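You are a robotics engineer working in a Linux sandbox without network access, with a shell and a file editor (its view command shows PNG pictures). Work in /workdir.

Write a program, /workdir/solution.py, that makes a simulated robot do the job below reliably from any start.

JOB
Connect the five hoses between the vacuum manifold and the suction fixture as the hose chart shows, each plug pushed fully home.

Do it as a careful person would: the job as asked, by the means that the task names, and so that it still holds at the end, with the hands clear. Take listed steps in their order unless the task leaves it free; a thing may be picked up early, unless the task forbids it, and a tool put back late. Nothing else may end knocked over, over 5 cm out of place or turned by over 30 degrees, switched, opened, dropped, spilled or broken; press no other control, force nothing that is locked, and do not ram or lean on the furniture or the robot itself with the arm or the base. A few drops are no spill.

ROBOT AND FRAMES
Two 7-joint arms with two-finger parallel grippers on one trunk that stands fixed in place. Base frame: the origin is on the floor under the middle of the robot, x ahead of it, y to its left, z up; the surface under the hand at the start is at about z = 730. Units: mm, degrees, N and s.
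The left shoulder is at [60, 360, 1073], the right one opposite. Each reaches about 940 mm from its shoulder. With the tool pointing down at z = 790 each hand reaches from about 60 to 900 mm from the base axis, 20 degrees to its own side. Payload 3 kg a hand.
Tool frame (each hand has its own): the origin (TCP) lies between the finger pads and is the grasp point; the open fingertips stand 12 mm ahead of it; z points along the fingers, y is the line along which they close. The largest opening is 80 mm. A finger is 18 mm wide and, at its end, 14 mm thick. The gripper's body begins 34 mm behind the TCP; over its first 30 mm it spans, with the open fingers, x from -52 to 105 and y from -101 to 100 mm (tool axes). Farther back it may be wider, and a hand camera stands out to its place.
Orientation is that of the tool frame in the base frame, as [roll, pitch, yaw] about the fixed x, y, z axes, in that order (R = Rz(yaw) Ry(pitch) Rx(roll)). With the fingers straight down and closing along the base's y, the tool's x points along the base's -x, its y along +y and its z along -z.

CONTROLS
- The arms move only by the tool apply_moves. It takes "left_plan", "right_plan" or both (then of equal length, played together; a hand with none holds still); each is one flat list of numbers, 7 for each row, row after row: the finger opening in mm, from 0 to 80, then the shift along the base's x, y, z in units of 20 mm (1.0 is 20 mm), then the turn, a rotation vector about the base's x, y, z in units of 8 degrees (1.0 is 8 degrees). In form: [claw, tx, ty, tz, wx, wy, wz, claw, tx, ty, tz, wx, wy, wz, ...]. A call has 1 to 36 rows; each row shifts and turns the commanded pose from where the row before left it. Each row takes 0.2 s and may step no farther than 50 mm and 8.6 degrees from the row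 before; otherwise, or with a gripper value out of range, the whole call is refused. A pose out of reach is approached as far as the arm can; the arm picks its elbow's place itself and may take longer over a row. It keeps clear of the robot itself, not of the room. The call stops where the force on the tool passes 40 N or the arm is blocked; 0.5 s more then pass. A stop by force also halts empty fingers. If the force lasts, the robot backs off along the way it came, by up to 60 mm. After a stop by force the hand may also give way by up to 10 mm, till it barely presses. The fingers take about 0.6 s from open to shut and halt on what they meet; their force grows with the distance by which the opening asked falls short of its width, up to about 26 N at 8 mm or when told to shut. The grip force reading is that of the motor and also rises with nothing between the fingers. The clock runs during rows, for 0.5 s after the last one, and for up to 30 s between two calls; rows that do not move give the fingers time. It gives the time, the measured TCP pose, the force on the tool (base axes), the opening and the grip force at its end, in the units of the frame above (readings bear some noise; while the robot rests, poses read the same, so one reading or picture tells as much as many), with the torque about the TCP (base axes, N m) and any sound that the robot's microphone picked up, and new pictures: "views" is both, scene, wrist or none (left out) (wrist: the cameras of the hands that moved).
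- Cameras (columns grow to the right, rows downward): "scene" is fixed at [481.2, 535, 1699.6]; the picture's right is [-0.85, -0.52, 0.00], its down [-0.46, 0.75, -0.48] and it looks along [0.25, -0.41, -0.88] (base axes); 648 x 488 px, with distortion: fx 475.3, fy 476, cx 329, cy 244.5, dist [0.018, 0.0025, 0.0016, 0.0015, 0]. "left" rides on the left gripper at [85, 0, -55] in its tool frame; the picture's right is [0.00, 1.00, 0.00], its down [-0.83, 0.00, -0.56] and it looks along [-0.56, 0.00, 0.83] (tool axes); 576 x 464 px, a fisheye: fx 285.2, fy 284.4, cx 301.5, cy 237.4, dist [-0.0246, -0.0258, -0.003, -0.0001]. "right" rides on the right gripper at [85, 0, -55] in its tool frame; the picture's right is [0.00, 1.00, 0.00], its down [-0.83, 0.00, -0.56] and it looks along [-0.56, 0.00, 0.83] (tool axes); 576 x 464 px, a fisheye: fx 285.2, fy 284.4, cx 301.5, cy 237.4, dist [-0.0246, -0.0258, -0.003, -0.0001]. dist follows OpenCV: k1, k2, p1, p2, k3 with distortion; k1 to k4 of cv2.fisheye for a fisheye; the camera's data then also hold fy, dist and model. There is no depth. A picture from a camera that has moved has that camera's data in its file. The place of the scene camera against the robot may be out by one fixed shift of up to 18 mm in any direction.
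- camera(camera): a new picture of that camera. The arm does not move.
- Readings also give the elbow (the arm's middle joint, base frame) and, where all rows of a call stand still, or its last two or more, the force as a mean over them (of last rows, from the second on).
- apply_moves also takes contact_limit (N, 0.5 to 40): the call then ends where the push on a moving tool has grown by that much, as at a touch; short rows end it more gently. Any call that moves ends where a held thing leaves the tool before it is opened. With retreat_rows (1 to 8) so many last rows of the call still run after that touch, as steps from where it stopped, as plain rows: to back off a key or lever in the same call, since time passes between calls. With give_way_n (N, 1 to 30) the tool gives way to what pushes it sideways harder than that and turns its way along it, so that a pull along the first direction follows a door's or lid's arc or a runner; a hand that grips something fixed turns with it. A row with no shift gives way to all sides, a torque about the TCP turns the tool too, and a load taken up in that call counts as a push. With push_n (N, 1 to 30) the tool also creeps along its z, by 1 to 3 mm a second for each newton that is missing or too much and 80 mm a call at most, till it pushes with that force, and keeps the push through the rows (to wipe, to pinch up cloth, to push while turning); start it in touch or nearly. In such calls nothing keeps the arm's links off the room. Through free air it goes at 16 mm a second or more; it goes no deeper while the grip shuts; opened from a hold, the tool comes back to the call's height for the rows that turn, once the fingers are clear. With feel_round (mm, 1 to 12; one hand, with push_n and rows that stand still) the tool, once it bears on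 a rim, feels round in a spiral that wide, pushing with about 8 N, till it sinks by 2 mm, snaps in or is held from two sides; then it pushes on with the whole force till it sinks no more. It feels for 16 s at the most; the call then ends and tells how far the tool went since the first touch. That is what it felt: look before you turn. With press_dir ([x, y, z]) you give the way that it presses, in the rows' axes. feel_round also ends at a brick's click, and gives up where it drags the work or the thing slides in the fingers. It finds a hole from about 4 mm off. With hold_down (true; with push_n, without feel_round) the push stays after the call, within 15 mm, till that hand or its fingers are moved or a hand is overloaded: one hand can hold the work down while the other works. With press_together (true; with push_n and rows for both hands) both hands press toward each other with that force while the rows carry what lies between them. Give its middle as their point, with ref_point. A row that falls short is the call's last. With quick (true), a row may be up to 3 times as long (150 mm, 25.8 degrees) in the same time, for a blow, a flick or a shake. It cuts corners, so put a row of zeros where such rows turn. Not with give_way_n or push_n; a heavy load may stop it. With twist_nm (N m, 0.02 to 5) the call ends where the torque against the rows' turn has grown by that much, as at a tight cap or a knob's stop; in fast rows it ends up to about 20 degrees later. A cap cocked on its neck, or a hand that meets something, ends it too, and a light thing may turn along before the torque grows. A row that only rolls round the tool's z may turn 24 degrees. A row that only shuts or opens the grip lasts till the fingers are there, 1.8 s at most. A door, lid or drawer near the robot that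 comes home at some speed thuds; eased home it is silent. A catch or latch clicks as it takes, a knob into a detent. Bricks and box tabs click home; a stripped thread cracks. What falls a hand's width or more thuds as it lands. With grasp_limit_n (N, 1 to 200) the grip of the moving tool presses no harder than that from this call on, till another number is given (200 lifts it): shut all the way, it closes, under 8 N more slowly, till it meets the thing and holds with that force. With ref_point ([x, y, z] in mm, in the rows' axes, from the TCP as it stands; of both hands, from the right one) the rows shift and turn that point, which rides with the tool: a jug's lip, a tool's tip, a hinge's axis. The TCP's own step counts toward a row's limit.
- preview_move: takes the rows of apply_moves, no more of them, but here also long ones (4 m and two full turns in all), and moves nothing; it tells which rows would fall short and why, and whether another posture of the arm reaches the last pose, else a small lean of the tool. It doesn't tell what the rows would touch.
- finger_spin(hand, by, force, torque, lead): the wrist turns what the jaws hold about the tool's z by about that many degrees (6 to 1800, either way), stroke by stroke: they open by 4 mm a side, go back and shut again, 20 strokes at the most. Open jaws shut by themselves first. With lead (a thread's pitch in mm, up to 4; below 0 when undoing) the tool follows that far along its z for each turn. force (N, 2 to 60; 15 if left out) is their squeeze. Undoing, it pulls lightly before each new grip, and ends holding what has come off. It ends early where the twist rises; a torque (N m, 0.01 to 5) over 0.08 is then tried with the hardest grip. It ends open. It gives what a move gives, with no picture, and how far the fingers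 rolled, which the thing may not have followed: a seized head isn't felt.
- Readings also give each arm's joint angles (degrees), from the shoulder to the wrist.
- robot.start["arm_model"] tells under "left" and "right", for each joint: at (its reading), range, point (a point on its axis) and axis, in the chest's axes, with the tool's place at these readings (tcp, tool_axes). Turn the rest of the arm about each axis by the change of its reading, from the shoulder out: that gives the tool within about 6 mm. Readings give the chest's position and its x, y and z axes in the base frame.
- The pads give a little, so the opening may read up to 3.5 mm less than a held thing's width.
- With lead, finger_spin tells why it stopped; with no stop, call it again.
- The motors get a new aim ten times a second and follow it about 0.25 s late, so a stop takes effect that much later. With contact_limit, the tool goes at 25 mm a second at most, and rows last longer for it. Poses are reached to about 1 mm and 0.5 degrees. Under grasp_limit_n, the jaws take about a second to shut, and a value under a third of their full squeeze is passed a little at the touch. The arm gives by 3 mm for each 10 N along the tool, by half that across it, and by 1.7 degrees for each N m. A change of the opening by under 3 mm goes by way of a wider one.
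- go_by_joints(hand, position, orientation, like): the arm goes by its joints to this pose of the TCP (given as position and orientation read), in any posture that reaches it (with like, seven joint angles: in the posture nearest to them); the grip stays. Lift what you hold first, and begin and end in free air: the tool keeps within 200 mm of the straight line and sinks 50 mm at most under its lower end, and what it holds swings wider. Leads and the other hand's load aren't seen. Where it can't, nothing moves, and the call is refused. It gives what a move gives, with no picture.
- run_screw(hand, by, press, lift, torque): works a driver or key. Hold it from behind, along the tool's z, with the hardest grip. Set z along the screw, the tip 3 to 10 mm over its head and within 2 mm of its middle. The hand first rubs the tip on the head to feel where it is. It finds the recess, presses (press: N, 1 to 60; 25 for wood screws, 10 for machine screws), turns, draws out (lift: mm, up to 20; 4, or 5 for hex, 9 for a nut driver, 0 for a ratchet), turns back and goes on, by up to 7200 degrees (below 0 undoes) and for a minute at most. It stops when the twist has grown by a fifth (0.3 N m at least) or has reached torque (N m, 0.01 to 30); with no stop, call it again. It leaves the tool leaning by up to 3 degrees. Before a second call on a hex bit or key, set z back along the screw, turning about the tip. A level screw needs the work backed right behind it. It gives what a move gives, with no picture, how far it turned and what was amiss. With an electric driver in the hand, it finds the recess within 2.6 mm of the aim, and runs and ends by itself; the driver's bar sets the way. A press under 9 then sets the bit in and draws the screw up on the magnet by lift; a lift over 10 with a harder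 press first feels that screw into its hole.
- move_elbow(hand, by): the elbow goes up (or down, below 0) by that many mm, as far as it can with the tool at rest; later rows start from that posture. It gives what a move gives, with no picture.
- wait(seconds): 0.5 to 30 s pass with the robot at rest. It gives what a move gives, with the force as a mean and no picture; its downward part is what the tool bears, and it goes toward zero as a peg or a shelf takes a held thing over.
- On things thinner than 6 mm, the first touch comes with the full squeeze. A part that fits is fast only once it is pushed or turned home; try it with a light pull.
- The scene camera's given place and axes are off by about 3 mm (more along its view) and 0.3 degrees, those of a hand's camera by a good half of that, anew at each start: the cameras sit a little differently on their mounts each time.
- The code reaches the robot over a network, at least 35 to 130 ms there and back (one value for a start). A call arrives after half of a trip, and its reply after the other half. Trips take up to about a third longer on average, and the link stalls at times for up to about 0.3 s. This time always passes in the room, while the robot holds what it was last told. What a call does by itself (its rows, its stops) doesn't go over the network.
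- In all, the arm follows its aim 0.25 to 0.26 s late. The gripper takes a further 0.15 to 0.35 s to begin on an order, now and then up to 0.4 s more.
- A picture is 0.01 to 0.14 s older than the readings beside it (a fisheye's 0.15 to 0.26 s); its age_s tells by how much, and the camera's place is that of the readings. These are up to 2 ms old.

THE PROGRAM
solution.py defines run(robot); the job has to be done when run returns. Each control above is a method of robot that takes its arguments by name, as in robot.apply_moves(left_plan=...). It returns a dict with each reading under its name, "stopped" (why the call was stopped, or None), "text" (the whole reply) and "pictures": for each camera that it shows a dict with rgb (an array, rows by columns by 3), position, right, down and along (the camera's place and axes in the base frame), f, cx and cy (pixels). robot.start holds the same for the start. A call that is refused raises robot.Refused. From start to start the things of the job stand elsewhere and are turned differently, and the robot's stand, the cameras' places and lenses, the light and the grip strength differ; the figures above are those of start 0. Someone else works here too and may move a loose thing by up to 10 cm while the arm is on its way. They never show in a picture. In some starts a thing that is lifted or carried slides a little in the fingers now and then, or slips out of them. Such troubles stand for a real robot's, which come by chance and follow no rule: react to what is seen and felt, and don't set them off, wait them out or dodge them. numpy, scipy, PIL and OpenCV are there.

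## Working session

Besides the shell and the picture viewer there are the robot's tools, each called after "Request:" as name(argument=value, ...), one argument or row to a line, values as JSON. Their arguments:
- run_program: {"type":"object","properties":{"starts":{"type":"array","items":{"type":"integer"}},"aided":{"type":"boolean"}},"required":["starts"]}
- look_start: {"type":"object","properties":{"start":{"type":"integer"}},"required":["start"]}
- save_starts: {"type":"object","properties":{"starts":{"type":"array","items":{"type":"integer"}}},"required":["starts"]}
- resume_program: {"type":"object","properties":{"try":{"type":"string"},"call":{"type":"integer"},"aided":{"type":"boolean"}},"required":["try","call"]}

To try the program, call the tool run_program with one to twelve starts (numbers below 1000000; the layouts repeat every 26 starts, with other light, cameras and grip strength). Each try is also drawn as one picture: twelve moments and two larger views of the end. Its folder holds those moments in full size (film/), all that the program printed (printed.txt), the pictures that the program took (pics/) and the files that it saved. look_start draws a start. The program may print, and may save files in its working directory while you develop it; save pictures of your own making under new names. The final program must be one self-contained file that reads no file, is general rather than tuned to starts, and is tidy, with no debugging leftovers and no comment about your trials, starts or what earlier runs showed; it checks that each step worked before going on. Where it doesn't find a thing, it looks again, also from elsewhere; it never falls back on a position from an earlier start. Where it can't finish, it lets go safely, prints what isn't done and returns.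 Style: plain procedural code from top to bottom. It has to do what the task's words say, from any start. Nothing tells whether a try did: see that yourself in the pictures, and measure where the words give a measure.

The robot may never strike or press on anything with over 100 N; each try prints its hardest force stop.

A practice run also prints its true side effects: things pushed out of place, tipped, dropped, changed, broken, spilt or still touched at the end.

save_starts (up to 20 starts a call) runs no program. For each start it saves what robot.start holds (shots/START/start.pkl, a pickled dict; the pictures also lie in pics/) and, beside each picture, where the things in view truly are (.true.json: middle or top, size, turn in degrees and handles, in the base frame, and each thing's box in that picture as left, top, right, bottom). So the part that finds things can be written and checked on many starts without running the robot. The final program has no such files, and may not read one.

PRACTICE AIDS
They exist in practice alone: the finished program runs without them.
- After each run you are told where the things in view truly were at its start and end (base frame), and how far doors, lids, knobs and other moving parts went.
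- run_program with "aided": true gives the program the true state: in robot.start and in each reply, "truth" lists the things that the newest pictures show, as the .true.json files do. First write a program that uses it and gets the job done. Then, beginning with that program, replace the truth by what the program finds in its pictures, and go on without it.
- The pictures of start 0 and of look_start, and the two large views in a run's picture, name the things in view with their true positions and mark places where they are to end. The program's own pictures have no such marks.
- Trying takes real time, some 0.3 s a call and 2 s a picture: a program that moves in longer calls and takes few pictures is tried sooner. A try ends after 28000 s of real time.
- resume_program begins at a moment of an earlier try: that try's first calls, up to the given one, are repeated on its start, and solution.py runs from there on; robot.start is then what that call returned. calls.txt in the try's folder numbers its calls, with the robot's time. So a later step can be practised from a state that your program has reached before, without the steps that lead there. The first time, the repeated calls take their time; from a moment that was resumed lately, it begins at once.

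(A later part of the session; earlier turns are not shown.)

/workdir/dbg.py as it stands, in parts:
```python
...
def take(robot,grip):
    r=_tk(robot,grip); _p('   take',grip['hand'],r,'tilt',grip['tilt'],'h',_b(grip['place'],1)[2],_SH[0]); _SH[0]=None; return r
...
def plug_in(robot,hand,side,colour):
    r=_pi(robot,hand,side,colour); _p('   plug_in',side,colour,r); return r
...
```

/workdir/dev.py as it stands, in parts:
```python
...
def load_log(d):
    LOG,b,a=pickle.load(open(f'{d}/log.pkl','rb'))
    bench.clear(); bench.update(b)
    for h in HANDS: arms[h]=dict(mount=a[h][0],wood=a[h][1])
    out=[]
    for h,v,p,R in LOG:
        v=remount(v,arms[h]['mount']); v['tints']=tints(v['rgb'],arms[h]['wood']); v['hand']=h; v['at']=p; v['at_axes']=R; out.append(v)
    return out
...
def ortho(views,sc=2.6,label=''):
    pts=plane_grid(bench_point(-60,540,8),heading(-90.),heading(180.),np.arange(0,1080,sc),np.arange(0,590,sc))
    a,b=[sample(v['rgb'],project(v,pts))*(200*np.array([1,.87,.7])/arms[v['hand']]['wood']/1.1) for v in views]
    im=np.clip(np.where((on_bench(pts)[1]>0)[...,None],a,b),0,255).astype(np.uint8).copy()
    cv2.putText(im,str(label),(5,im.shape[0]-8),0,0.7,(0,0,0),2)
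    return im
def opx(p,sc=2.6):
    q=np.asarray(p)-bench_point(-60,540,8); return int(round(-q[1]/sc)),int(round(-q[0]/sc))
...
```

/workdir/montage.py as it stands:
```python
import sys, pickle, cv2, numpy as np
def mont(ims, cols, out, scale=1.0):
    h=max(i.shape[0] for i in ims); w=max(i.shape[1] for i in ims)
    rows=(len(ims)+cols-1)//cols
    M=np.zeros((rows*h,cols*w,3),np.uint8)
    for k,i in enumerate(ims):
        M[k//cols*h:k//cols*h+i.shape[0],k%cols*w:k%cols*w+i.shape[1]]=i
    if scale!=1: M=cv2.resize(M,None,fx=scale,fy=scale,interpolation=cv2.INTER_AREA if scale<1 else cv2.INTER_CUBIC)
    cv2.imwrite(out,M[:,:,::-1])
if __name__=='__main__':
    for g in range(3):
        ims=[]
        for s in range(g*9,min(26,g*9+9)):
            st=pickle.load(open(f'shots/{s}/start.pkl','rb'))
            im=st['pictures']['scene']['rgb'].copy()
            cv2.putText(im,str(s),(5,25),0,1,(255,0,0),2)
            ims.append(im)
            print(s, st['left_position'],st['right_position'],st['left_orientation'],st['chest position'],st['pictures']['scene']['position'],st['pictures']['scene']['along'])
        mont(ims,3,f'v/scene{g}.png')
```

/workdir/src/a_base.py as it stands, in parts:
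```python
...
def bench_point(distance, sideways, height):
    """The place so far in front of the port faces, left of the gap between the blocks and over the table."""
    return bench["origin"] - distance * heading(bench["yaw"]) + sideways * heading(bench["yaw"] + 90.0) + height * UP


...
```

Request:
run_program(
  starts=[5,9,15,16,19,2],
  aided=true,
)

```text
start 5: the program ran to its end; ended at 774 s after 410 calls; force stops 1, the hardest at 40 N; side effects: none; picture: runs/012_start5/film.png
truly, at the start (base frame, mm): red hose middle [566.0, 97.0, 734.0]; red hose plug middle [526.0, 363.0, 738.0], turned 30.0 degrees; red hose plug middle [606.0, -169.0, 738.0], turned 20.0 degrees; yellow hose middle [651.0, 113.0, 734.0]; yellow hose plug middle [620.0, 380.0, 738.0], turned 16.0 degrees; yellow hose plug middle [683.0, -154.0, 738.0], turned 81.0 degrees; green hose middle [483.0, 112.0, 734.0]; green hose plug middle [468.0, 380.0, 738.0], turned 8.0 degrees; green hose plug middle [498.0, -157.0, 738.0], turned 173.0 degrees; blue hose middle [723.0, 22.0, 734.0]; blue hose plug middle [713.0, 290.0, 738.0], turned 16.0 degrees; blue hose plug middle [732.0, -247.0, 738.0], turned 13.0 degrees; white hose middle [627.0, -12.0, 734.0]; white hose plug middle [622.0, 257.0, 738.0], turned 6.0 degrees; white hose plug middle [631.0, -281.0, 738.0], turned 169.0 degrees
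truly, at the end (base frame, mm): red hose middle [688.0, 77.0, 759.0]; red hose plug middle [796.0, 260.0, 770.0], turned 87.0 degrees; red hose plug middle [796.0, -95.0, 770.0], turned 93.0 degrees; yellow hose middle [672.0, 63.0, 762.0]; yellow hose plug middle [796.0, 214.0, 770.0], turned 91.0 degrees; yellow hose plug middle [796.0, -50.0, 770.0], turned 89.0 degrees; green hose middle [686.0, -9.0, 758.0]; green hose plug middle [796.0, 170.0, 770.0], turned 88.0 degrees; green hose plug middle [796.0, -185.0, 770.0], turned 81.0 degrees; blue hose middle [670.0, -8.0, 750.0]; blue hose plug middle [796.0, 125.0, 770.0], turned 90.0 degrees; blue hose plug middle [796.0, -140.0, 770.0], turned 90.0 degrees; white hose middle [676.0, -75.0, 752.0]; white hose plug middle [796.0, 80.0, 770.0], turned -91.0 degrees; white hose plug middle [796.0, -230.0, 770.0], turned 88.0 degrees

start 9: the program ran to its end; ended at 556 s after 298 calls; force stops 0; side effects: none; picture: runs/012_start9/film.png
truly, at the start (base frame, mm): red hose middle [593.0, 182.0, 734.0]; red hose plug middle [570.0, 450.0, 738.0], turned 27.0 degrees; red hose plug middle [617.0, -86.0, 738.0], turned 16.0 degrees; yellow hose middle [643.0, 95.0, 734.0]; yellow hose plug middle [636.0, 364.0, 738.0], turned 11.0 degrees; yellow hose plug middle [650.0, -174.0, 738.0], turned 65.0 degrees; green hose middle [436.0, 106.0, 734.0]; green hose plug middle [422.0, 375.0, 738.0], turned 8.0 degrees; green hose plug middle [450.0, -162.0, 738.0], turned 173.0 degrees; blue hose middle [723.0, 68.0, 734.0]; blue hose plug middle [726.0, 337.0, 738.0], turned 13.0 degrees; blue hose plug middle [721.0, -201.0, 738.0], turned 11.0 degrees; white hose middle [564.0,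 87.0, 734.0]; white hose plug middle [537.0, 355.0, 738.0], turned 10.0 degrees; white hose plug middle [590.0, -180.0, 738.0], turned 175.0 degrees
truly, at the end (base frame, mm): red hose middle [636.0, 132.0, 756.0]; red hose plug middle [746.0, 310.0, 770.0], turned -90.0 degrees; red hose plug middle [746.0, -45.0, 770.0], turned -91.0 degrees; yellow hose middle [619.0, 133.0, 750.0]; yellow hose plug middle [746.0, 265.0, 770.0], turned 90.0 degrees; yellow hose plug middle [746.0, 0.0, 770.0], turned 88.0 degrees; green hose middle [635.0, 41.0, 762.0]; green hose plug middle [746.0, 220.0, 770.0], turned 88.0 degrees; green hose plug middle [746.0, -135.0, 770.0], turned 79.0 degrees; blue hose middle [620.0, 42.0, 750.0]; blue hose plug middle [746.0, 175.0, 770.0], turned 90.0 degrees; blue hose plug middle [745.0, -90.0, 770.0], turned 89.0 degrees; white hose middle [625.0, -23.0, 755.0]; white hose plug middle [746.0, 130.0, 770.0], turned 90.0 degrees; white hose plug middle [746.0, -180.0, 770.0], turned -90.0 degrees

start 15: the program ran to its end; ended at 963 s after 506 calls; force stops 0; side effects: none; picture: runs/012_start15/film.png
truly, at the start (base frame, mm): red hose middle [684.0, 126.0, 734.0]; red hose plug middle [655.0, 393.0, 738.0], turned 27.0 degrees; red hose plug middle [714.0, -142.0, 738.0], turned 19.0 degrees; yellow hose middle [785.0, 125.0, 734.0]; yellow hose plug middle [761.0, 392.0, 738.0], turned -178.0 degrees; yellow hose plug middle [773.0, -141.0, 738.0], turned -9.0 degrees; green hose middle [558.0, -13.0, 734.0]; green hose plug middle [515.0, 252.0, 738.0], turned 14.0 degrees; green hose plug middle [600.0, -279.0, 738.0], turned 179.0 degrees; blue hose middle [762.0, -29.0, 735.0];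 blue hose plug middle [788.0, 239.0, 739.0], turned -30.0 degrees; blue hose plug middle [748.0, -297.0, 738.0], turned -179.0 degrees; white hose middle [681.0, 35.0, 734.0]; white hose plug middle [650.0, 302.0, 738.0], turned 13.0 degrees; white hose plug middle [711.0, -232.0, 738.0], turned 164.0 degrees
truly, at the end (base frame, mm): red hose middle [686.0, 82.0, 758.0]; red hose plug middle [796.0, 260.0, 770.0], turned 95.0 degrees; red hose plug middle [796.0, -95.0, 770.0], turned 91.0 degrees; yellow hose middle [687.0, 54.0, 748.0]; yellow hose plug middle [796.0, 215.0, 770.0], turned 90.0 degrees; yellow hose plug middle [796.0, -51.0, 770.0], turned 91.0 degrees; green hose middle [684.0, -12.0, 757.0]; green hose plug middle [796.0, 169.0, 770.0], turned 88.0 degrees; green hose plug middle [796.0, -185.0, 770.0], turned 93.0 degrees; blue hose middle [682.0, 6.0, 758.0]; blue hose plug middle [796.0, 125.0, 770.0], turned 89.0 degrees; blue hose plug middle [796.0, -140.0, 770.0], turned 91.0 degrees; white hose middle [685.0, -65.0, 752.0]; white hose plug middle [796.0, 80.0, 770.0], turned 90.0 degrees; white hose plug middle [796.0, -230.0, 770.0], turned 91.0 degrees

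start 16: the program ran to its end; ended at 1095 s after 607 calls; force stops 0; side effects: none; picture: runs/012_start16/film.png
truly, at the start (base frame, mm): red hose middle [589.0, 77.0, 735.0]; red hose plug middle [536.0, 339.0, 738.0], turned -166.0 degrees; red hose plug middle [591.0, -189.0, 738.0], turned -24.0 degrees; yellow hose middle [764.0, 84.0, 736.0]; yellow hose plug middle [788.0, 350.0, 738.0], turned -179.0 degrees; yellow hose plug middle [683.0, -169.0, 738.0], turned -44.0 degrees; green hose middle [603.0, -97.0, 734.0]; green hose plug middle [513.0, 156.0, 738.0], turned 138.0 degrees; green hose plug middle [673.0, -356.0, 738.0], turned 10.0 degrees; blue hose middle [711.0, 85.0, 734.0]; blue hose plug middle [749.0, 351.0, 738.0], turned -1.0 degrees; blue hose plug middle [661.0, -179.0, 738.0], turned 162.0 degrees; white hose middle [720.0, -48.0, 735.0]; white hose plug middle [654.0, 212.0, 738.0], turned -172.0 degrees; white hose plug middle [785.0, -307.0, 738.0], turned 8.0 degrees
truly, at the end (base frame, mm): red hose middle [688.0, 76.0, 752.0]; red hose plug middle [796.0, 260.0, 770.0], turned 88.0 degrees; red hose plug middle [796.0, -95.0, 770.0], turned 90.0 degrees; yellow hose middle [681.0, 60.0, 757.0]; yellow hose plug middle [796.0, 215.0, 770.0], turned 90.0 degrees; yellow hose plug middle [796.0, -50.0, 770.0], turned 90.0 degrees; green hose middle [686.0, -5.0, 757.0]; green hose plug middle [796.0, 169.0, 770.0], turned -87.0 degrees; green hose plug middle [796.0, -185.0, 770.0], turned -91.0 degrees; blue hose middle [670.0, -17.0, 747.0]; blue hose plug middle [794.0, 125.0, 770.0], turned 88.0 degrees; blue hose plug middle [796.0, -140.0, 770.0], turned 90.0 degrees; white hose middle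 [677.0, -74.0, 747.0]; white hose plug middle [796.0, 80.0, 770.0], turned -83.0 degrees; white hose plug middle [796.0, -230.0, 770.0], turned -106.0 degrees

start 19: the program ran to its end; ended at 985 s after 529 calls; force stops 1, the hardest at 40 N; side effects: none; picture: runs/012_start19/film.png
truly, at the start (base frame, mm): red hose middle [653.0, 163.0, 735.0]; red hose plug middle [688.0, 430.0, 738.0], turned -10.0 degrees; red hose plug middle [618.0, -102.0, 738.0], turned 169.0 degrees; yellow hose middle [666.0, 180.0, 737.0]; yellow hose plug middle [723.0, 444.0, 738.0], turned -13.0 degrees; yellow hose plug middle [603.0, -81.0, 738.0], turned 167.0 degrees; green hose middle [537.0, -16.0, 734.0]; green hose plug middle [512.0, 252.0, 738.0], turned 10.0 degrees; green hose plug middle [562.0, -283.0, 738.0], turned 175.0 degrees; blue hose middle [628.0, 140.0, 734.0]; blue hose plug middle [577.0, 403.0, 738.0], turned 12.0 degrees; blue hose plug middle [655.0, -126.0, 738.0], turned 146.0 degrees; white hose middle [712.0, -67.0, 734.0]; white hose plug middle [723.0, 201.0, 738.0], turned 4.0 degrees; white hose plug middle [700.0, -336.0, 738.0], turned 144.0 degrees
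truly, at the end (base frame, mm): red hose middle [640.0, 132.0, 752.0]; red hose plug middle [746.0, 310.0, 770.0], turned 91.0 degrees; red hose plug middle [746.0, -45.0, 770.0], turned 90.0 degrees; yellow hose middle [623.0, 122.0, 753.0]; yellow hose plug middle [745.0, 265.0, 770.0], turned -90.0 degrees; yellow hose plug middle [746.0, 0.0, 770.0], turned -87.0 degrees; green hose middle [633.0, 43.0, 756.0]; green hose plug middle [746.0, 219.0, 770.0], turned 89.0 degrees; green hose plug middle [746.0, -135.0, 770.0], turned 90.0 degrees; blue hose middle [625.0, 37.0, 754.0]; blue hose plug middle [745.0, 175.0, 770.0], turned 89.0 degrees; blue hose plug middle [746.0, -90.0, 770.0], turned 91.0 degrees; white hose middle [630.0, -31.0, 751.0]; white hose plug middle [746.0, 130.0, 770.0], turned 90.0 degrees; white hose plug middle [746.0, -180.0, 770.0], turned 90.0 degrees

start 2: the program ran to its end; ended at 1649 s after 887 calls; force stops 18, the hardest at 61 N; side effects: none; picture: runs/012_start2/film.png
truly, at the start (base frame, mm): red hose middle [645.0, 231.0, 741.0]; red hose plug middle [454.0, 412.0, 738.0], turned 35.0 degrees; red hose plug middle [885.0, 145.0, 738.0], turned -88.0 degrees; yellow hose middle [731.0, 176.0, 734.0]; yellow hose plug middle [682.0, 439.0, 738.0], turned 32.0 degrees; yellow hose plug middle [737.0, -92.0, 738.0], turned 3.0 degrees; green hose middle [564.0, 51.0, 735.0]; green hose plug middle [676.0, 287.0, 746.0], turned -32.0 degrees; green hose plug middle [545.0, -210.0, 738.0], turned -172.0 degrees; blue hose middle [686.0, 74.0, 734.0]; blue hose plug middle [677.0, 342.0, 738.0], turned 20.0 degrees; blue hose plug middle [710.0, -193.0, 738.0], turned 7.0 degrees; white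 hose middle [622.0, 158.0, 734.0]; white hose plug middle [625.0, 427.0, 738.0], turned 5.0 degrees; white hose plug middle [617.0, -111.0, 738.0], turned 168.0 degrees
truly, at the end (base frame, mm): red hose middle [586.0, 160.0, 744.0]; red hose plug middle [597.0, 399.0, 739.0], turned 160.0 degrees; red hose plug middle [745.0, 6.0, 770.0], turned 88.0 degrees; yellow hose middle [608.0, 180.0, 747.0]; yellow hose plug middle [730.0, 324.0, 740.0], turned -119.0 degrees; yellow hose plug middle [745.0, 50.0, 770.0], turned -90.0 degrees; green hose middle [554.0, 36.0, 743.0]; green hose plug middle [524.0, 266.0, 738.0], turned -12.0 degrees; green hose plug middle [746.0, -85.0, 770.0], turned 91.0 degrees; blue hose middle [511.0, 35.0, 747.0]; blue hose plug middle [425.0, 218.0, 740.0], turned -1.0 degrees; blue hose plug middle [744.0, -40.0, 770.0], turned 91.0 degrees; white hose middle [587.0, -89.0, 750.0]; white hose plug middle [751.0, 93.0, 740.0], turned -72.0 degrees; white hose plug middle [599.0, -289.0, 738.0], turned -133.0 degrees
Not done: the green hose is not fully connected to the manifold.
Not done: the red hose is not fully connected to the manifold.
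Not done: the white hose is not fully connected to the manifold.
Not done: the yellow hose is not fully connected to the manifold.
Not done: the white hose is not fully connected to the fixture.
```

```bash
cd /workdir; cat > st.py <<'E'
import sys,glob,re
for d in sorted(sum((glob.glob(f'runs/{a}_start*') for a in sys.argv[1:]),[]),key=lambda d:int(d.split('start')[1])):
    t=open(d+'/trace.txt').read(); c=lambda p:len(re.findall(p,t))
    g=re.findall(r'gaps view \d+ (.*)',t)
    print(d[5:],'steps',c('SURVEY'),'shift',c(' shift'),'conn',c(' connect'),'takeF',c(r'take \w+ False'),'locNone',c(r'located view \d+ None'),'regr',c('regrip True'),'/',c('regrip '),'in',c(r'plug_in .* True'),'/',c('plug_in'),'again',c(r'AGAIN .* True'),'/',c('AGAIN'),'40N',c('passed its'),'short',c('SHORT'),'left',c('leaves|left the|slip'),'maxgap',max([float(x) for x in re.findall(r':(-?[\d.]+)',g[-1])],default=None) if g else None, 'CRASH'*c('CRASH'))
E
python3 st.py 012; grep -v touch runs/012_start9/trace.txt | cut -c1-170 | head -70
```

```text
012_start2 steps 45 shift 38 conn 7 takeF 12 locNone 1 regr 2 / 3 in 10 / 10 again 3 / 7 40N 20 short 6 left 2 maxgap 0.75 
012_start5 steps 16 shift 9 conn 7 takeF 2 locNone 0 regr 1 / 1 in 10 / 10 again 0 / 0 40N 1 short 2 left 0 maxgap 0.0 
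012_start9 steps 9 shift 4 conn 5 takeF 0 locNone 0 regr 3 / 3 in 10 / 10 again 2 / 2 40N 0 short 1 left 0 maxgap -0.25 
012_start15 steps 25 shift 17 conn 8 takeF 3 locNone 1 regr 2 / 2 in 10 / 10 again 1 / 1 40N 0 short 4 left 1 maxgap -0.5 
012_start16 steps 26 shift 16 conn 10 takeF 4 locNone 1 regr 3 / 3 in 11 / 11 again 0 / 0 40N 0 short 8 left 0 maxgap 1.25 
012_start19 steps 22 shift 16 conn 6 takeF 3 locNone 0 regr 3 / 3 in 10 / 10 again 3 / 3 40N 1 short 4 left 0 maxgap 1.25 
fit 0.09847198618366684
SURVEY 1 view 11 call,t (28, None)
  ends lr(187,383) rr^(139,-146) ly(121,295) ry(106,-236) lg(335,306) rg(306,-224) lb-(30,268) rb-(34,-263) lw(219,286) rw(166,-242)
 shift ('right', 'red') right len 0.0 open 22.0 [139, -146, 19] -84 to [247, -158] -111
   located view 13 ([138.0, -146.7, 7.8], 'moved', [0.7, -0.7], -1)
   take right True tilt 0.0 h 14.5 ('shut', 14.7, 'at', [137.7, -146.1, 16.7])
SURVEY 2 view 15 call,t (44, None)
  ends lr(183,364) rr(247,-157) ly(121,295) ry(106,-235) lg(335,306) rg(306,-224) lb-(30,268) rb-(34,-263) lw(219,287) rw(166,-242)
 shift ('right', 'yellow') right len 0.0 open 22.0 [106, -235, 14] -90 to [238, -236] -123
   located view 17 ([105.5, -235.2, 8.3], 'moved', [0.6, 0.2], 1)
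   take right True tilt 0.0 h 14.8 ('shut', 14.6, 'at', [105.2, -234.7, 15.2])
SURVEY 3 view 19 call,t (60, None)
  ends lr(184,364) rr(247,-157) ly(115,272) ry(237,-237) lg(335,307) rg(306,-224) lb-(31,268) rb-(34,-263) lw(219,287) rw(166,-242)
 shift ('right', 'blue') right len 260.0 open 38.0 [42, -6, 12] 85 to [298, 39] 85
     . right [-4.4, -29.9, 183.1] SHORT 43 F [-1, 0, 1] o 37.9
SURVEY 4 view 21 call,t (65, None)
  ends lr(184,364) rr(247,-157) ly(115,272) ry(237,-237) lg(335,307) rg(306,-224) lb-(30,268) rb-(33,-263) lw(219,286) rw(166,-242)
 shift ('left', 'blue') left len 250.0 open 28.0 [41, 18, 12] 85 to [297, -27] 85
   take left True tilt 0.0 h 12.5 ('shut', 4.8, 'at', [39.5, 16.7, 13.2])
SURVEY 5 view 25 call,t (82, None)
  ends lr(184,365) rr?(245,-155) ly(115,271) ry(237,-238) lg(335,307) rg(306,-223) lb^(170,177) rb(141,-243) lw(219,287) rw-(173,-243)
 connect blue [('left', 'left', 41), ('right', 'right', -31)]
   located view 27 ([170.0, 177.5, 9.2], 'moved', [0.3, 0.6], 1)
   take left True tilt 0.0 h 19.0 ('shut', 14.6, 'at', [170.1, 177.2, 20.5])
   regrip True [266, 153] 68 ('shut', 14.2, 'at', [267.2, 148.4, 15.0])
   located view 29 ([121.7, -241.4, 10.1], 'moved', [19.5, 1.7], 17)
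   take right True tilt 18.0 h 14.7 ('shut', 14.7, 'at', [125.2, -239.6, 15.6])
     . left [23.8, 109.0, 47.1] it sank and bears again, or is held from two sides [3.4, -0.7, 0.1] F [-1, 1, -1] o 14.2
     . left [21.2, 109.8, 47.3] it sank and bears again, or is held from two sides [2.7, -0.1, 0.1] snap F [0, 0, 0] o 15.0
   AGAIN left blue True ('shut', 15.0, 'at', [23.9, 110.0, 47.3])
   plug_in left blue True
     . right [22.2, -154.9, 48.3] it sank and bears again, or is held from two sides [8.7, -0.2, 0.6] F [-1, 0, 0] o 14.7
     . right [18.3, -155.5, 46.5] it sank and bears again, or is held from two sides [4.7, -0.1, 0.1] snap F [0, 0, 1] o 14.5
   AGAIN right blue True ('shut', 14.5, 'at', [22.9, -155.1, 46.5])
   plug_in right blue True
  gaps view 33 lb:-0.25 rb:-0.75
SURVEY 6 view 35 call,t (135, None)
  ends lr(184,365) rr(246,-157) ly(116,272) ry(238,-237) lg(335,307) rg(306,-224) lw(220,287) rw(173,-242)
 connect yellow [('left', 'left', 84), ('right', 'right', -121)]
   located view 37 ([115.4, 271.8, 8.9], 'moved', [0.2, 0.1], 1)
   take left True tilt 18.0 h 14.7 ('shut', 14.8, 'at', [115.7, 266.9, 15.8])
   located view 39 ([236.0, -237.7, 8.7], 'moved', [1.6, -0.5], 2)
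   take right True tilt 18.0 h 14.7 ('shut', 14.9, 'at', [232.6, -232.6, 14.7])
     . left [18.0, 199.5, 48.5] it sank and bears again, or is held from two sides [5.9, 0.1, 0.3] snap F [-1, 1, 0] o 14.8
   plug_in left yellow True
     . right [20.4, -65.0, 47.2] it sank and bears again, or is held from two sides [6.5, 0.2, 0.2] snap F [-1, 0, -1] o 14.8
   plug_in right yellow True
  gaps view 43 lb:-0.5 ly:-0.5 rb:-0.25 ry:-0.5
SURVEY 7 view 45 call,t (173, None)
  ends lr(197,368) rr(261,-159) lg(335,306) rg(306,-223) lw^(218,289) rw(177,-236)
 connect red [('left', 'left', 84), ('right', 'right', -96)]
   located view 47 ([196.7, 366.7, 8.7], 'moved', [-0.0, -1.1], 0)
   take left True tilt 18.0 h 14.7 ('shut', 14.8, 'at', [195.9, 360.7, 15.0])
   located view 49 ([260.6, -159.7, 8.9], 'moved', [0.4, -1.1], 0)
   take right True tilt 18.0 h 14.7 ('shut', 14.7, 'at', [259.7, -153.8, 15.7])
     . left [19.0, 244.7, 47.2] it sank and bears again, or is held from two sides [6.3, 0.0, 0.3] snap F [-1, 0, 0] o 14.8
   plug_in left red True
     . right [20.0, -110.2, 47.7] it sank and bears again, or is held from two sides [6.4, 0.1, 0.5] snap F [0, 0, -1] o 14.6
   plug_in right red True
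  gaps view 53 lb:-0.25 lr:-1.25 ly:0.0 rb:-0.75 rr:-1.5 ry:-0.75
SURVEY 8 view 55 call,t (210, None)
  ends lg(335,306) rg(306,-223) lw(218,289) rw(177,-236)
 connect white [('left', 'left', 87), ('right', 'right', -73)]
   located view 57 ([217.9, 289.2, 10.9], 'moved', [0.5, -0.2], 0)
   take left True tilt 0.0 h 17.4 ('shut', 14.1, 'at', [219.1, 289.1, 17.4])
   regrip True [218, 289] 87 ('shut', 14.7, 'at', [217.9, 283.6, 14.7])
   located view 59 ([178.1, -235.0, 11.0], 'moved', [-1.2, 0.9], -2)
   take right True tilt 0.0 h 17.5 ('shut', 14.6, 'at', [177.9, -234.5, 17.4])
   regrip True [178, -235] -75 ('shut', 14.6, 'at', [179.1, -229.9, 14.8])
     . left [20.1, 64.6, 46.8] it sank and bears again, or is held from two sides [10.3, 0.0, 0.3] snap F [0, 0, -2] o 14.7
```

```bash
cd /workdir && for s in 5 15 16 19; do echo "== $s"; grep -v "touch\|ends\|sank\|plug_in.*True\|take.*True\|located view [0-9]* (" runs/012_start$s/trace.txt | sed 's/SURVEY \([0-9]*\).*/#\1/; s/ open 2[02].0//; s/[(),'"'"']//g; s/ F \[.*//; s/gaps view [0-9]*/gaps/' | tr '\n' ' ' | sed 's/  */ /g; s/ #/\n#/g' | cut -c1-210; done
```

```text
== 5
fit 0.08861995822241299
#1 shift right yellow right len 0.0 [123 -166 14] -85 to [255 -178] -117
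#2 shift left blue left len 260.0 [86 13 12] 88 to [245 -46] 88
#3 shift right blue right len 170.0 [235 -150 12] 84 to [315 -150] 84
#4 connect blue [left left 58 right right -91] regrip True [127 165] 48 shut 15.0 at [131.5 161.3 15.2] gaps lb:0.0 rb:-0.75
#5 shift right yellow right len 60.0 [309 -127 12] 74 to [357 -115] 62
#6 shift right yellow right len 100.0 [341 -89 12] 55 to [293 -125] 71
#7 shift right yellow right len 80.0 [299 -134 12] 82 to [371 -98] 86
#8 shift right yellow left len 250.0 [289 49 12] 63 to [359 89] 63
#9 connect white [left left 80 right right -104] . left [180.4 234.2 27.9] the force on the tool passed its limit at 40 N the readings take left False tilt 0.0 h 19.0 shut 0.3 at [180.4 234.2 27.9] gaps lb:0.25
#10 connect white [left left 86 right right -101] gaps lb:0.0 lw:0.25 rb:-0.75 rw:-1.25
#11 shift right yellow right len 40.0 [447 -109 12] 59 to [315 -169] 96
#12 shift left green left len 40.0 [312 326 12] 89 to [336 338] 95
#13 connect green [left left 91 right right -97] gaps lb:0.0 lg:-0.25 lw:0.25 rb:-1.0 rg:-1.25 rw:-1.5
#14 connect red [left left 98 right right -81] gaps lb:0.0 lg:-0.5 lr:-0.5 lw:0.0 rb:-0.75 rg:-1.0 rr:-0.75 rw:-1.5
#15 connect yellow [left left 94 right right -123] . right [299.3 -196.9 101.5] SHORT 71 . right [299.0 -197.4 97.8] SHORT 83 take right False tilt 18.0 h 14.7 None gaps lb:0.0 lg:-0.5 lr:-0.5 lw:0.0 rb:-0.75 r
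#16 connect yellow [left left 95 right right -115] gaps lb:0.0 lg:-0.25 lr:-0.75 lw:0.0 ly:0.0 rb:-1.0 rg:-1.25 rr:-0.75 rw:-1.5 ry:0.0 
== 15
fit 0.19875478047012407
#1 shift right white right len 40.0 open 28.0 [105 -205 12] -64 to [153 -229] -76
#2 shift right red right len 80.0 [105 -73 12] -67 to [261 -97] -104
#3 shift left blue left len 200.0 [47 23 12] 79 to [247 23] 79 . left [10.6 14.5 190.3] SHORT 54
#4 shift left blue left len 200.0 [47 23 12] 79 to [247 23] 79 . left [9.3 16.9 189.8] SHORT 54
#5 shift left blue left len 200.0 [47 23 12] 80 to [247 23] 80 . left [9.3 14.4 188.3] SHORT 51
#6 shift left blue left len 200.0 [47 23 12] 79 to [247 23] 79 . left [10.0 13.3 188.0] SHORT 51
#7 shift right yellow left len 470.0 [38 312 12] 83 to [263 442] 83
#8 shift left blue right len 240.0 [110 0 12] 74 to [277 -30] 74
#9 connect yellow [left left 98 right right -55] gaps ly:-0.25 ry:-0.5
#10 shift right blue right len 50.0 [162 -227 12] -85 to [270 -226] -114
#11 connect red [left left 82 right right -107] take right False tilt 0.0 h 19.0 None gaps ly:0.0 ry:-0.5
#12 shift right red right len 0.0 [276 -177 19] 73 to [336 -177] 59 take right False tilt 0.0 h 19.0 None
#13 connect red [left left 81 right right -107] take right False tilt 0.0 h 19.0 None gaps ly:-0.5 ry:-0.75
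#14 shift right blue left len 450.0 [195 160 12] -78 to [270 188] -78
#15 shift left red left len 0.0 [117 328 14] 82 to [177 340] 98
#16 connect white [left left 84 right right -120] regrip True [226 265] 103 shut 15.0 at [225.4 259.9 15.0] gaps lw:-0.25 ly:-0.25 rw:-1.75 ry:-0.5
#17 shift right blue right len 0.0 [232 -248 19] 60 to [292 -259] 47
#18 shift left blue left len 0.0 [238 230 14] -66 to [274 302] -64
#19 connect green [left left 102 right right -78] gaps lg:-1.0 lw:-0.5 ly:-0.75 rg:-1.25 rw:-1.5 ry:-0.5
#20 shift right blue right len 0.0 [112 -226 19] -86 to [160 -286] -99 . right [115.6 -226.9 61.1] the held thing left the tool
#21 shift right blue right len 0.0 [111 -227 19] -81 to [171 -287] -97
#22 connect red [left left 92 right right -96] regrip True [215 -190] -108 shut 15.0 at [213.7 -184.9 14.8] gaps lg:-0.75 lr:-1.25 lw:-0.5 ly:-0.5 rg:-1.25 rr:-1.25 rw:-1.75 ry:-0.5
#23 shift right blue right len 0.0 [152 -262 19] 86 to [236 -262] 64
#24 connect blue [left left 102 right right -122] located view 127 None gaps lg:-1.0 lr:-1.5 lw:-0.5 ly:-0.75 rg:-1.25 rr:-1.25 rw:-1.75 ry:-0.75
#25 connect blue [left left 104 right right -104] AGAIN right blue True shut 15.0 at [23.9 -155.1 46.7] gaps lb:-0.5 lg:-1.0 lr:-1.5 lw:-0.5 ly:-0.75 rb:-1.25 rg:-1.25 rr:-1.0 rw:-1.75 ry:-0.5 
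== 16
fit 0.13850814505170508
#1 shift right yellow right len 40.0 [104 -144 12] 52 to [284 -59] -22
#2 shift right yellow right len 0.0 [327 -88 14] 13 to [255 -148] 64
#3 shift right yellow right len 0.0 [258 -146 14] 60 to [318 -110] 68
#4 shift right white right len 260.0 [83 -69 12] -50 to [325 -27] -50
#5 shift right blue right len 0.0 [159 -185 19] 73 to [279 -209] 75
#6 shift left yellow left len 150.0 [132 199 12] 36 to [266 277] 36
#7 shift left blue left len 80.0 [96 202 12] 53 to [156 226] 70
#8 connect blue [left left 68 right right -106] regrip True [374 -213] -126 shut 14.9 at [367.6 -203.4 15.0] gaps lb:-0.5 rb:0.5
#9 shift right white right len 110.0 [162 -110 12] -37 to [318 -97] -89
#10 shift left white right len 0.0 [261 -130 14] -47 to [249 -155] -47 located view 55 None
#11 shift right white right len 0.0 [189 -357 14] -60 to [249 -381] -77
#12 connect white [left left 111 right right -78] regrip True [401 128] 108 shut 14.8 at [399.4 122.7 14.8] gaps lb:1.25 lw:-0.25 rb:None rw:-1.0
#13 shift right blue right len 0.0 [291 -242 14] -84 to [231 -267] -68
#14 connect blue [right right -73] gaps lb:1.0 lw:-0.5 rb:-0.5 rw:-0.75
#15 connect yellow [left left 90 right right -109] . right [364.7 -137.3 116.0] SHORT 85 . right [364.6 -137.4 115.2] SHORT 101 take right False tilt 18.0 h 14.7 None gaps lb:1.25 lw:-0.5 rb:-1.0 rw:-1.25
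#16 connect red [left left 104 right right -95] regrip True [238 -215] -103 shut 15.0 at [236.6 -209.4 14.2] gaps lb:1.5 lr:-1.5 lw:-0.25 rb:-0.5 rr:-0.5 rw:-1.0
#17 shift right yellow right len 0.0 [337 -120 14] 44 to [265 -156] 66
#18 connect green [left left 109 right right -74] gaps lb:1.5 lg:-1.0 lr:-2.0 lw:-0.5 rb:-0.75 rg:-0.75 rr:-0.75 rw:-1.0
#19 shift left yellow left len 0.0 [173 343 14] -81 to [233 355] -67
#20 shift right yellow right len 0.0 [249 -138 14] 59 to [285 -210] 58
#21 connect yellow [left left 104 right right -123] . right [281.8 -203.9 95.9] SHORT 65 . right [282.1 -203.3 61.6] SHORT 47 take right False tilt 18.0 h 14.7 None gaps lb:1.25 lg:-1.0 lr:-1.75 lw:-0.5 rb:-0.7
#22 connect yellow [left left 104 right right -124] . right [281.4 -204.4 62.0] SHORT 31 . right [281.6 -204.3 59.0] SHORT 44 take right False tilt 18.0 h 14.7 None gaps lb:1.25 lg:-1.25 lr:-1.75 lw:-0.5 rb:-0.
#23 shift left yellow left len 0.0 [182 281 14] -76 to [266 293] -56
#24 shift right yellow right len 0.0 [252 -185 14] 61 to [324 -233] 51
#25 connect yellow [left left 78 right right -131] . right [309.4 -235.4 51.6] SHORT 21 . right [309.5 -235.6 48.5] SHORT 34 take right False tilt 18.0 h 14.7 None gaps lb:1.0 lg:-1.25 lr:-1.75 lw:-0.5 rb:-0.75
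#26 connect yellow [left left 88 right right -131] gaps lb:1.25 lg:-1.25 lr:-1.5 lw:-0.25 ly:-0.5 rb:-0.75 rg:-1.0 rr:-0.75 rw:-1.0 ry:-0.25 
== 19
fit 0.11963754328733729
#1 shift right yellow left len 190.0 [106 42 12] 90 to [185 56] 90
#2 shift right yellow right len 0.0 [201 -131 19] -89 to [273 -107] -85
#3 shift left white left len 120.0 [40 11 12] 85 to [268 -12] 114
#4 shift right red right len 140.0 [177 -13 12] -80 to [256 1] -80 take right False tilt 0.0 h 12.5 None
#5 shift right red right len 140.0 [177 -13 12] -80 to [256 1] -80
#6 shift right blue left len 420.0 [225 255 12] 84 to [305 255] 84
#7 connect blue [left left 84 right right -67] regrip True [150 -129] -57 shut 15.1 at [152.5 -124.7 15.4] AGAIN left blue True shut 14.8 at [23.7 110.2 46.5] gaps lb:1.0 rb:0.5
#8 shift left red left len 40.0 [129 353 12] 71 to [153 365] 78
#9 shift right red right len 0.0 [209 -121 19] 88 to [293 -181] 71
#10 shift right yellow right len 0.0 [282 -96 19] 53 to [379 -168] 69
#11 shift left white right len 40.0 [471 -51 12] -50 to [411 9] -72 . right [470.3 -50.1 12.3] the force on the tool passed its limit at 40 N the readings take right False tilt 0.0 h 12.5 shut 19.3 at [470.3 -5
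#12 shift left white right len 40.0 [472 -51 12] -51 to [412 9] -73
#13 shift right yellow right len 0.0 [377 -180 19] 48 to [329 -240] 67
#14 shift left yellow left len 100.0 [124 134 12] 43 to [196 170] 64
#15 connect red [left left 80 right right -119] regrip True [210 233] 95 shut 14.9 at [209.8 227.5 14.6] gaps lb:0.75 lr:-0.25 rb:0.5 rr:0.0
#16 shift left white right len 0.0 [433 -15 14] -46 to [385 44] -65
#17 connect white [left left 109 right right -50] regrip True [92 -391] -50 shut 14.6 at [94.0 -387.4 16.2] gaps lb:1.0 lr:-0.25 lw:0.0 rb:0.5 rr:0.25 rw:0.5
#18 connect yellow [left left 84 right right -120] . right [317.6 -233.1 140.4] SHORT 19 . right [317.2 -226.0 93.8] SHORT 64 . right [317.1 -226.0 93.0] SHORT 79 . right [317.2 -226.0 93.0] SHORT 87 take right
#19 connect green [left left 108 right right -89] gaps lb:1.0 lg:0.0 lr:0.0 lw:0.25 rb:0.25 rg:0.0 rr:0.25 rw:0.5
#20 shift right yellow right len 0.0 [314 -216 14] 47 to [230 -240] 71
#21 shift left yellow left len 0.0 [159 279 14] -90 to [219 291] -75
#22 connect yellow [left left 107 right right -104] AGAIN left yellow True shut 15.0 at [24.2 200.0 46.5] AGAIN right yellow True shut 15.2 at [24.6 -65.2 46.8] gaps lb:0.75 lg:-0.25 lr:-0.5 lw:0.0 ly:1.25 rb:0
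```

```bash
cd /workdir && cat > sv.py <<'E'
# sv.py RUN:1,2,3 RUN:all ... [mm/px] : ortho colour pictures of surveys, with the step that followed
exec(open('dev.py').read())
import re
sc=float(sys.argv[-1]) if ':' not in sys.argv[-1] else 2.8
ims=[]
for a in [a for a in sys.argv[1:] if ':' in a]:
    r,w=a.split(':'); d='runs/'+r; V=load_log(d); t=open(d+'/trace.txt').read()
    S={int(m[1]):(int(m[2]),m[3]) for m in re.finditer(r'SURVEY (\d+) view (\d+)(.*?)(?=SURVEY|\Z)',t,re.S)}
    which=sorted(S) if w=='all' else [n for p in w.split(',') for n in range(int(p.split('-')[0]),int(p.split('-')[-1])+1)]
    for n in which:
        im=ortho(V[S[n][0]:S[n][0]+2],sc,f"{r.split('start')[1]}#{n}"); P=lambda d_,s_:opx(bench_point(float(d_),float(s_),8),sc)
        for m in re.finditer(r'([lr])(\w)([?^-]?)\((-?\d+),(-?\d+)\)',S[n][1]):
            if m[3]: cv2.circle(im,P(m[4],m[5]),9,{'?':(255,0,255),'-':(255,0,0),'^':(255,140,0)}[m[3]],1)
        m=re.search(r'shift .*?\[(-?\d+), (-?\d+), \d+\] \S+ to \[(-?\d+), (-?\d+)\]',S[n][1])
        if m: cv2.arrowedLine(im,P(m[1],m[2]),P(m[3],m[4]),(0,0,0),1,tipLength=0.15)
        m=re.search(r'connect (\w+)',S[n][1])
        if m: cv2.putText(im,m[1],(90,im.shape[0]-8),0,0.6,(0,0,0),1)
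        ims.append(im)
mont(ims,max(1,int(1700//ims[0].shape[1])),'v/a.png')
E
python3 sv.py 012_start5:4-12 012_start19:1-4,6-12 012_start2:1-8
```

```text
(no output)
```

View /workdir/v/a.png

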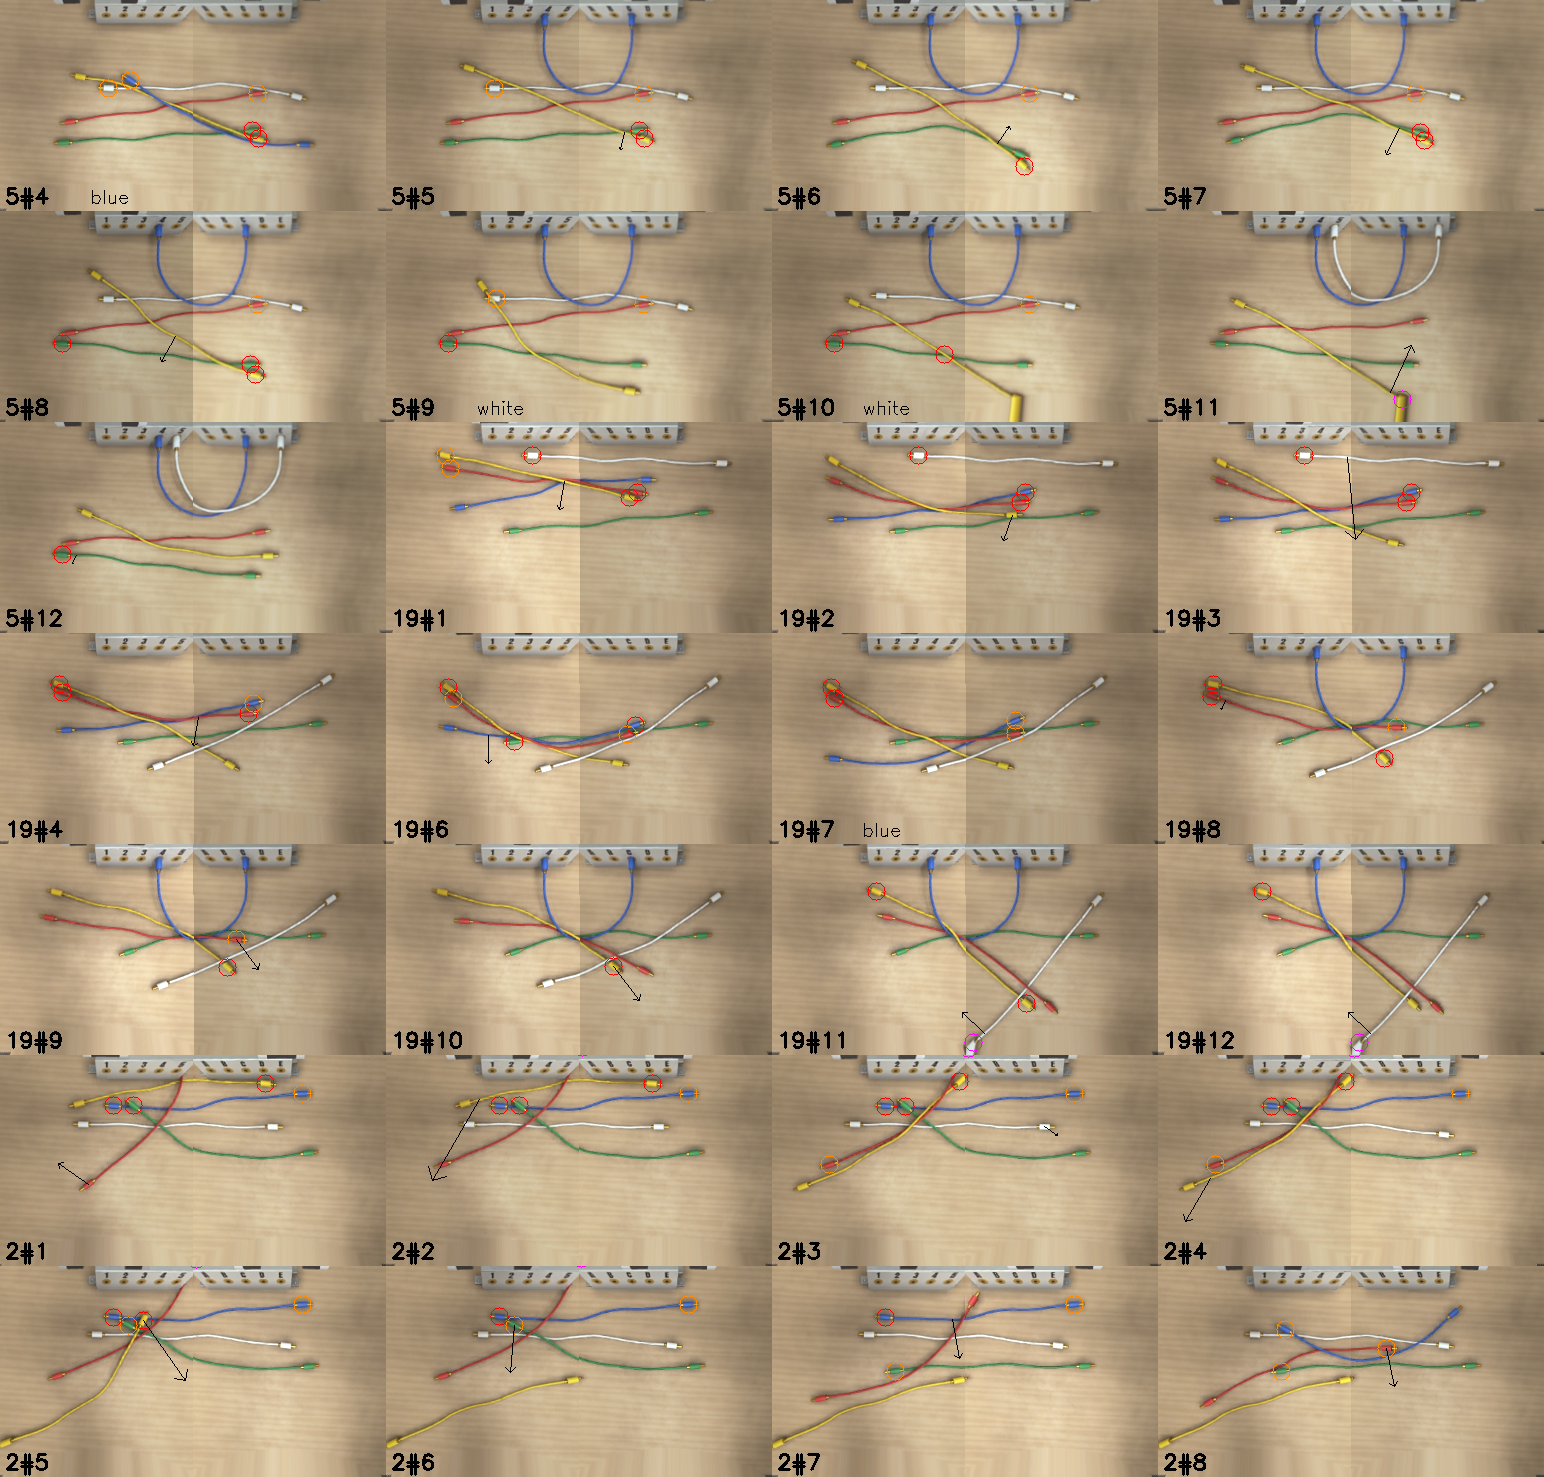

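```bash
cd /workdir && cat > tr.sh <<'E'
#!/bin/bash
# tr.sh RUN FROM TO : compact trace
grep -v "touch\|ends\|plug_in.*True\|take.*True\|located view [0-9]* (" runs/$1/trace.txt | grep -v "sank.*snap" | sed 's/SURVEY \([0-9]*\).*/#\1/; s/ open 2[02].0//; s/[(),'"'"']//g; s/ F \[.*//; s/gaps view [0-9]*/gaps/; s/it sank and bears again or is held from two sides/nosnap/; s/the force on the tool passed its limit at 40 N the readings/40N/' | tr '\n' ' ' | sed 's/  */ /g; s/ #/\n#/g' | awk -v a=${2:-1} -v b=${3:-99} '{n=substr($1,2)+0} n>=a&&n<=b' | cut -c1-${4:-260}; echo
E
chmod +x tr.sh; ./tr.sh 012_start2 9 24 330; python3 sv.py 012_start16:8-14 012_start2:9-21
```

```text
#9 connect blue [left left 51 right right -45] regrip True [331 115] 109 shut 14.7 at [329.2 109.4 15.3]
#10 connect red [left left 113 right right -101] gaps lr:-0.5 rr:-0.75
#11 connect white [left left 63 right right -98] gaps lr:-0.5 lw:0.0 rr:-0.75 rw:-1.75
#12 shift left blue left len 0.0 [338 102 14] -61 to [386 65] -70
#13 shift right blue right len 210.0 [165 -161 12] -63 to [325 -253] -63 . right [189.9 -197.6 115.6] the force on the tool passed its limit at 51 N the readings . right [221.9 -189.2 122.3] the force on the tool passed its limit at 46 N the readings pop . right [231.0 -185.2 121.5] the force on the tool passed its limit at 56 N
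#14 shift right blue right len 150.0 [190 -226 12] -60 to [259 -266] -60 . right [259.6 -258.0 107.4] SHORT 8 . right [263.3 -273.5 31.7] SHORT 10
#15 connect yellow [left left 117 right right -79] regrip True [296 -9] -85 shut 14.6 at [296.0 -4.0 14.3] . right [22.5 -64.3 44.5] nosnap [11.3 -0.2 -1.7] AGAIN right yellow True shut 14.7 at [23.8 -64.7 46.2] gaps lr:-0.5 lw:None ly:0.25 rr:-0.75 rw:None ry:-0.25
#16 shift right white right len 270.0 [202 -156 12] 30 to [282 -156] 30
#17 shift right white right len 0.0 [249 -344 19] -41 to [117 -404] -14
#18 shift left white right len 90.0 [119 -85 12] 39 to [287 -122] 89 take right False tilt 0.0 h 12.5 shut 0.0 at [116.2 -85.3 12.4]
#19 shift left white right len 90.0 [120 -85 12] 40 to [288 -121] 90 take right False tilt 0.0 h 12.5 shut 0.1 at [119.3 -85.4 13.2]
#20 shift left white right len 90.0 [120 -85 12] 39 to [288 -121] 90 . right [118.9 -84.8 12.2] 40N take right False tilt 0.0 h 12.5 shut 0.0 at [117.8 -85.6 12.1]
#21 shift left white right len 90.0 [120 -84 12] 39 to [288 -120] 90 take right False tilt 0.0 h 12.5 shut 0.1 at [120.8 -85.5 13.1]
#22 shift left white right len 90.0 [120 -84 12] 37 to [288 -120] 88 take right False tilt 0.0 h 12.5 shut 0.2 at [119.3 -83.6 13.6]
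#23 shift left white right len 90.0 [120 -84 12] 39 to [288 -120] 89 take right False tilt 0.0 h 12.5 shut 0.0 at [120.0 -85.3 12.0]
#24 shift left white right len 90.0 [120 -84 12] 39 to [288 -120] 90 . right [119.9 -86.3 13.3] 40N . right [119.5 -86.0 12.4] 40N take right False tilt 0.0 h 12.5 shut 15.9 at [119.9 -86.3 13.3]
```

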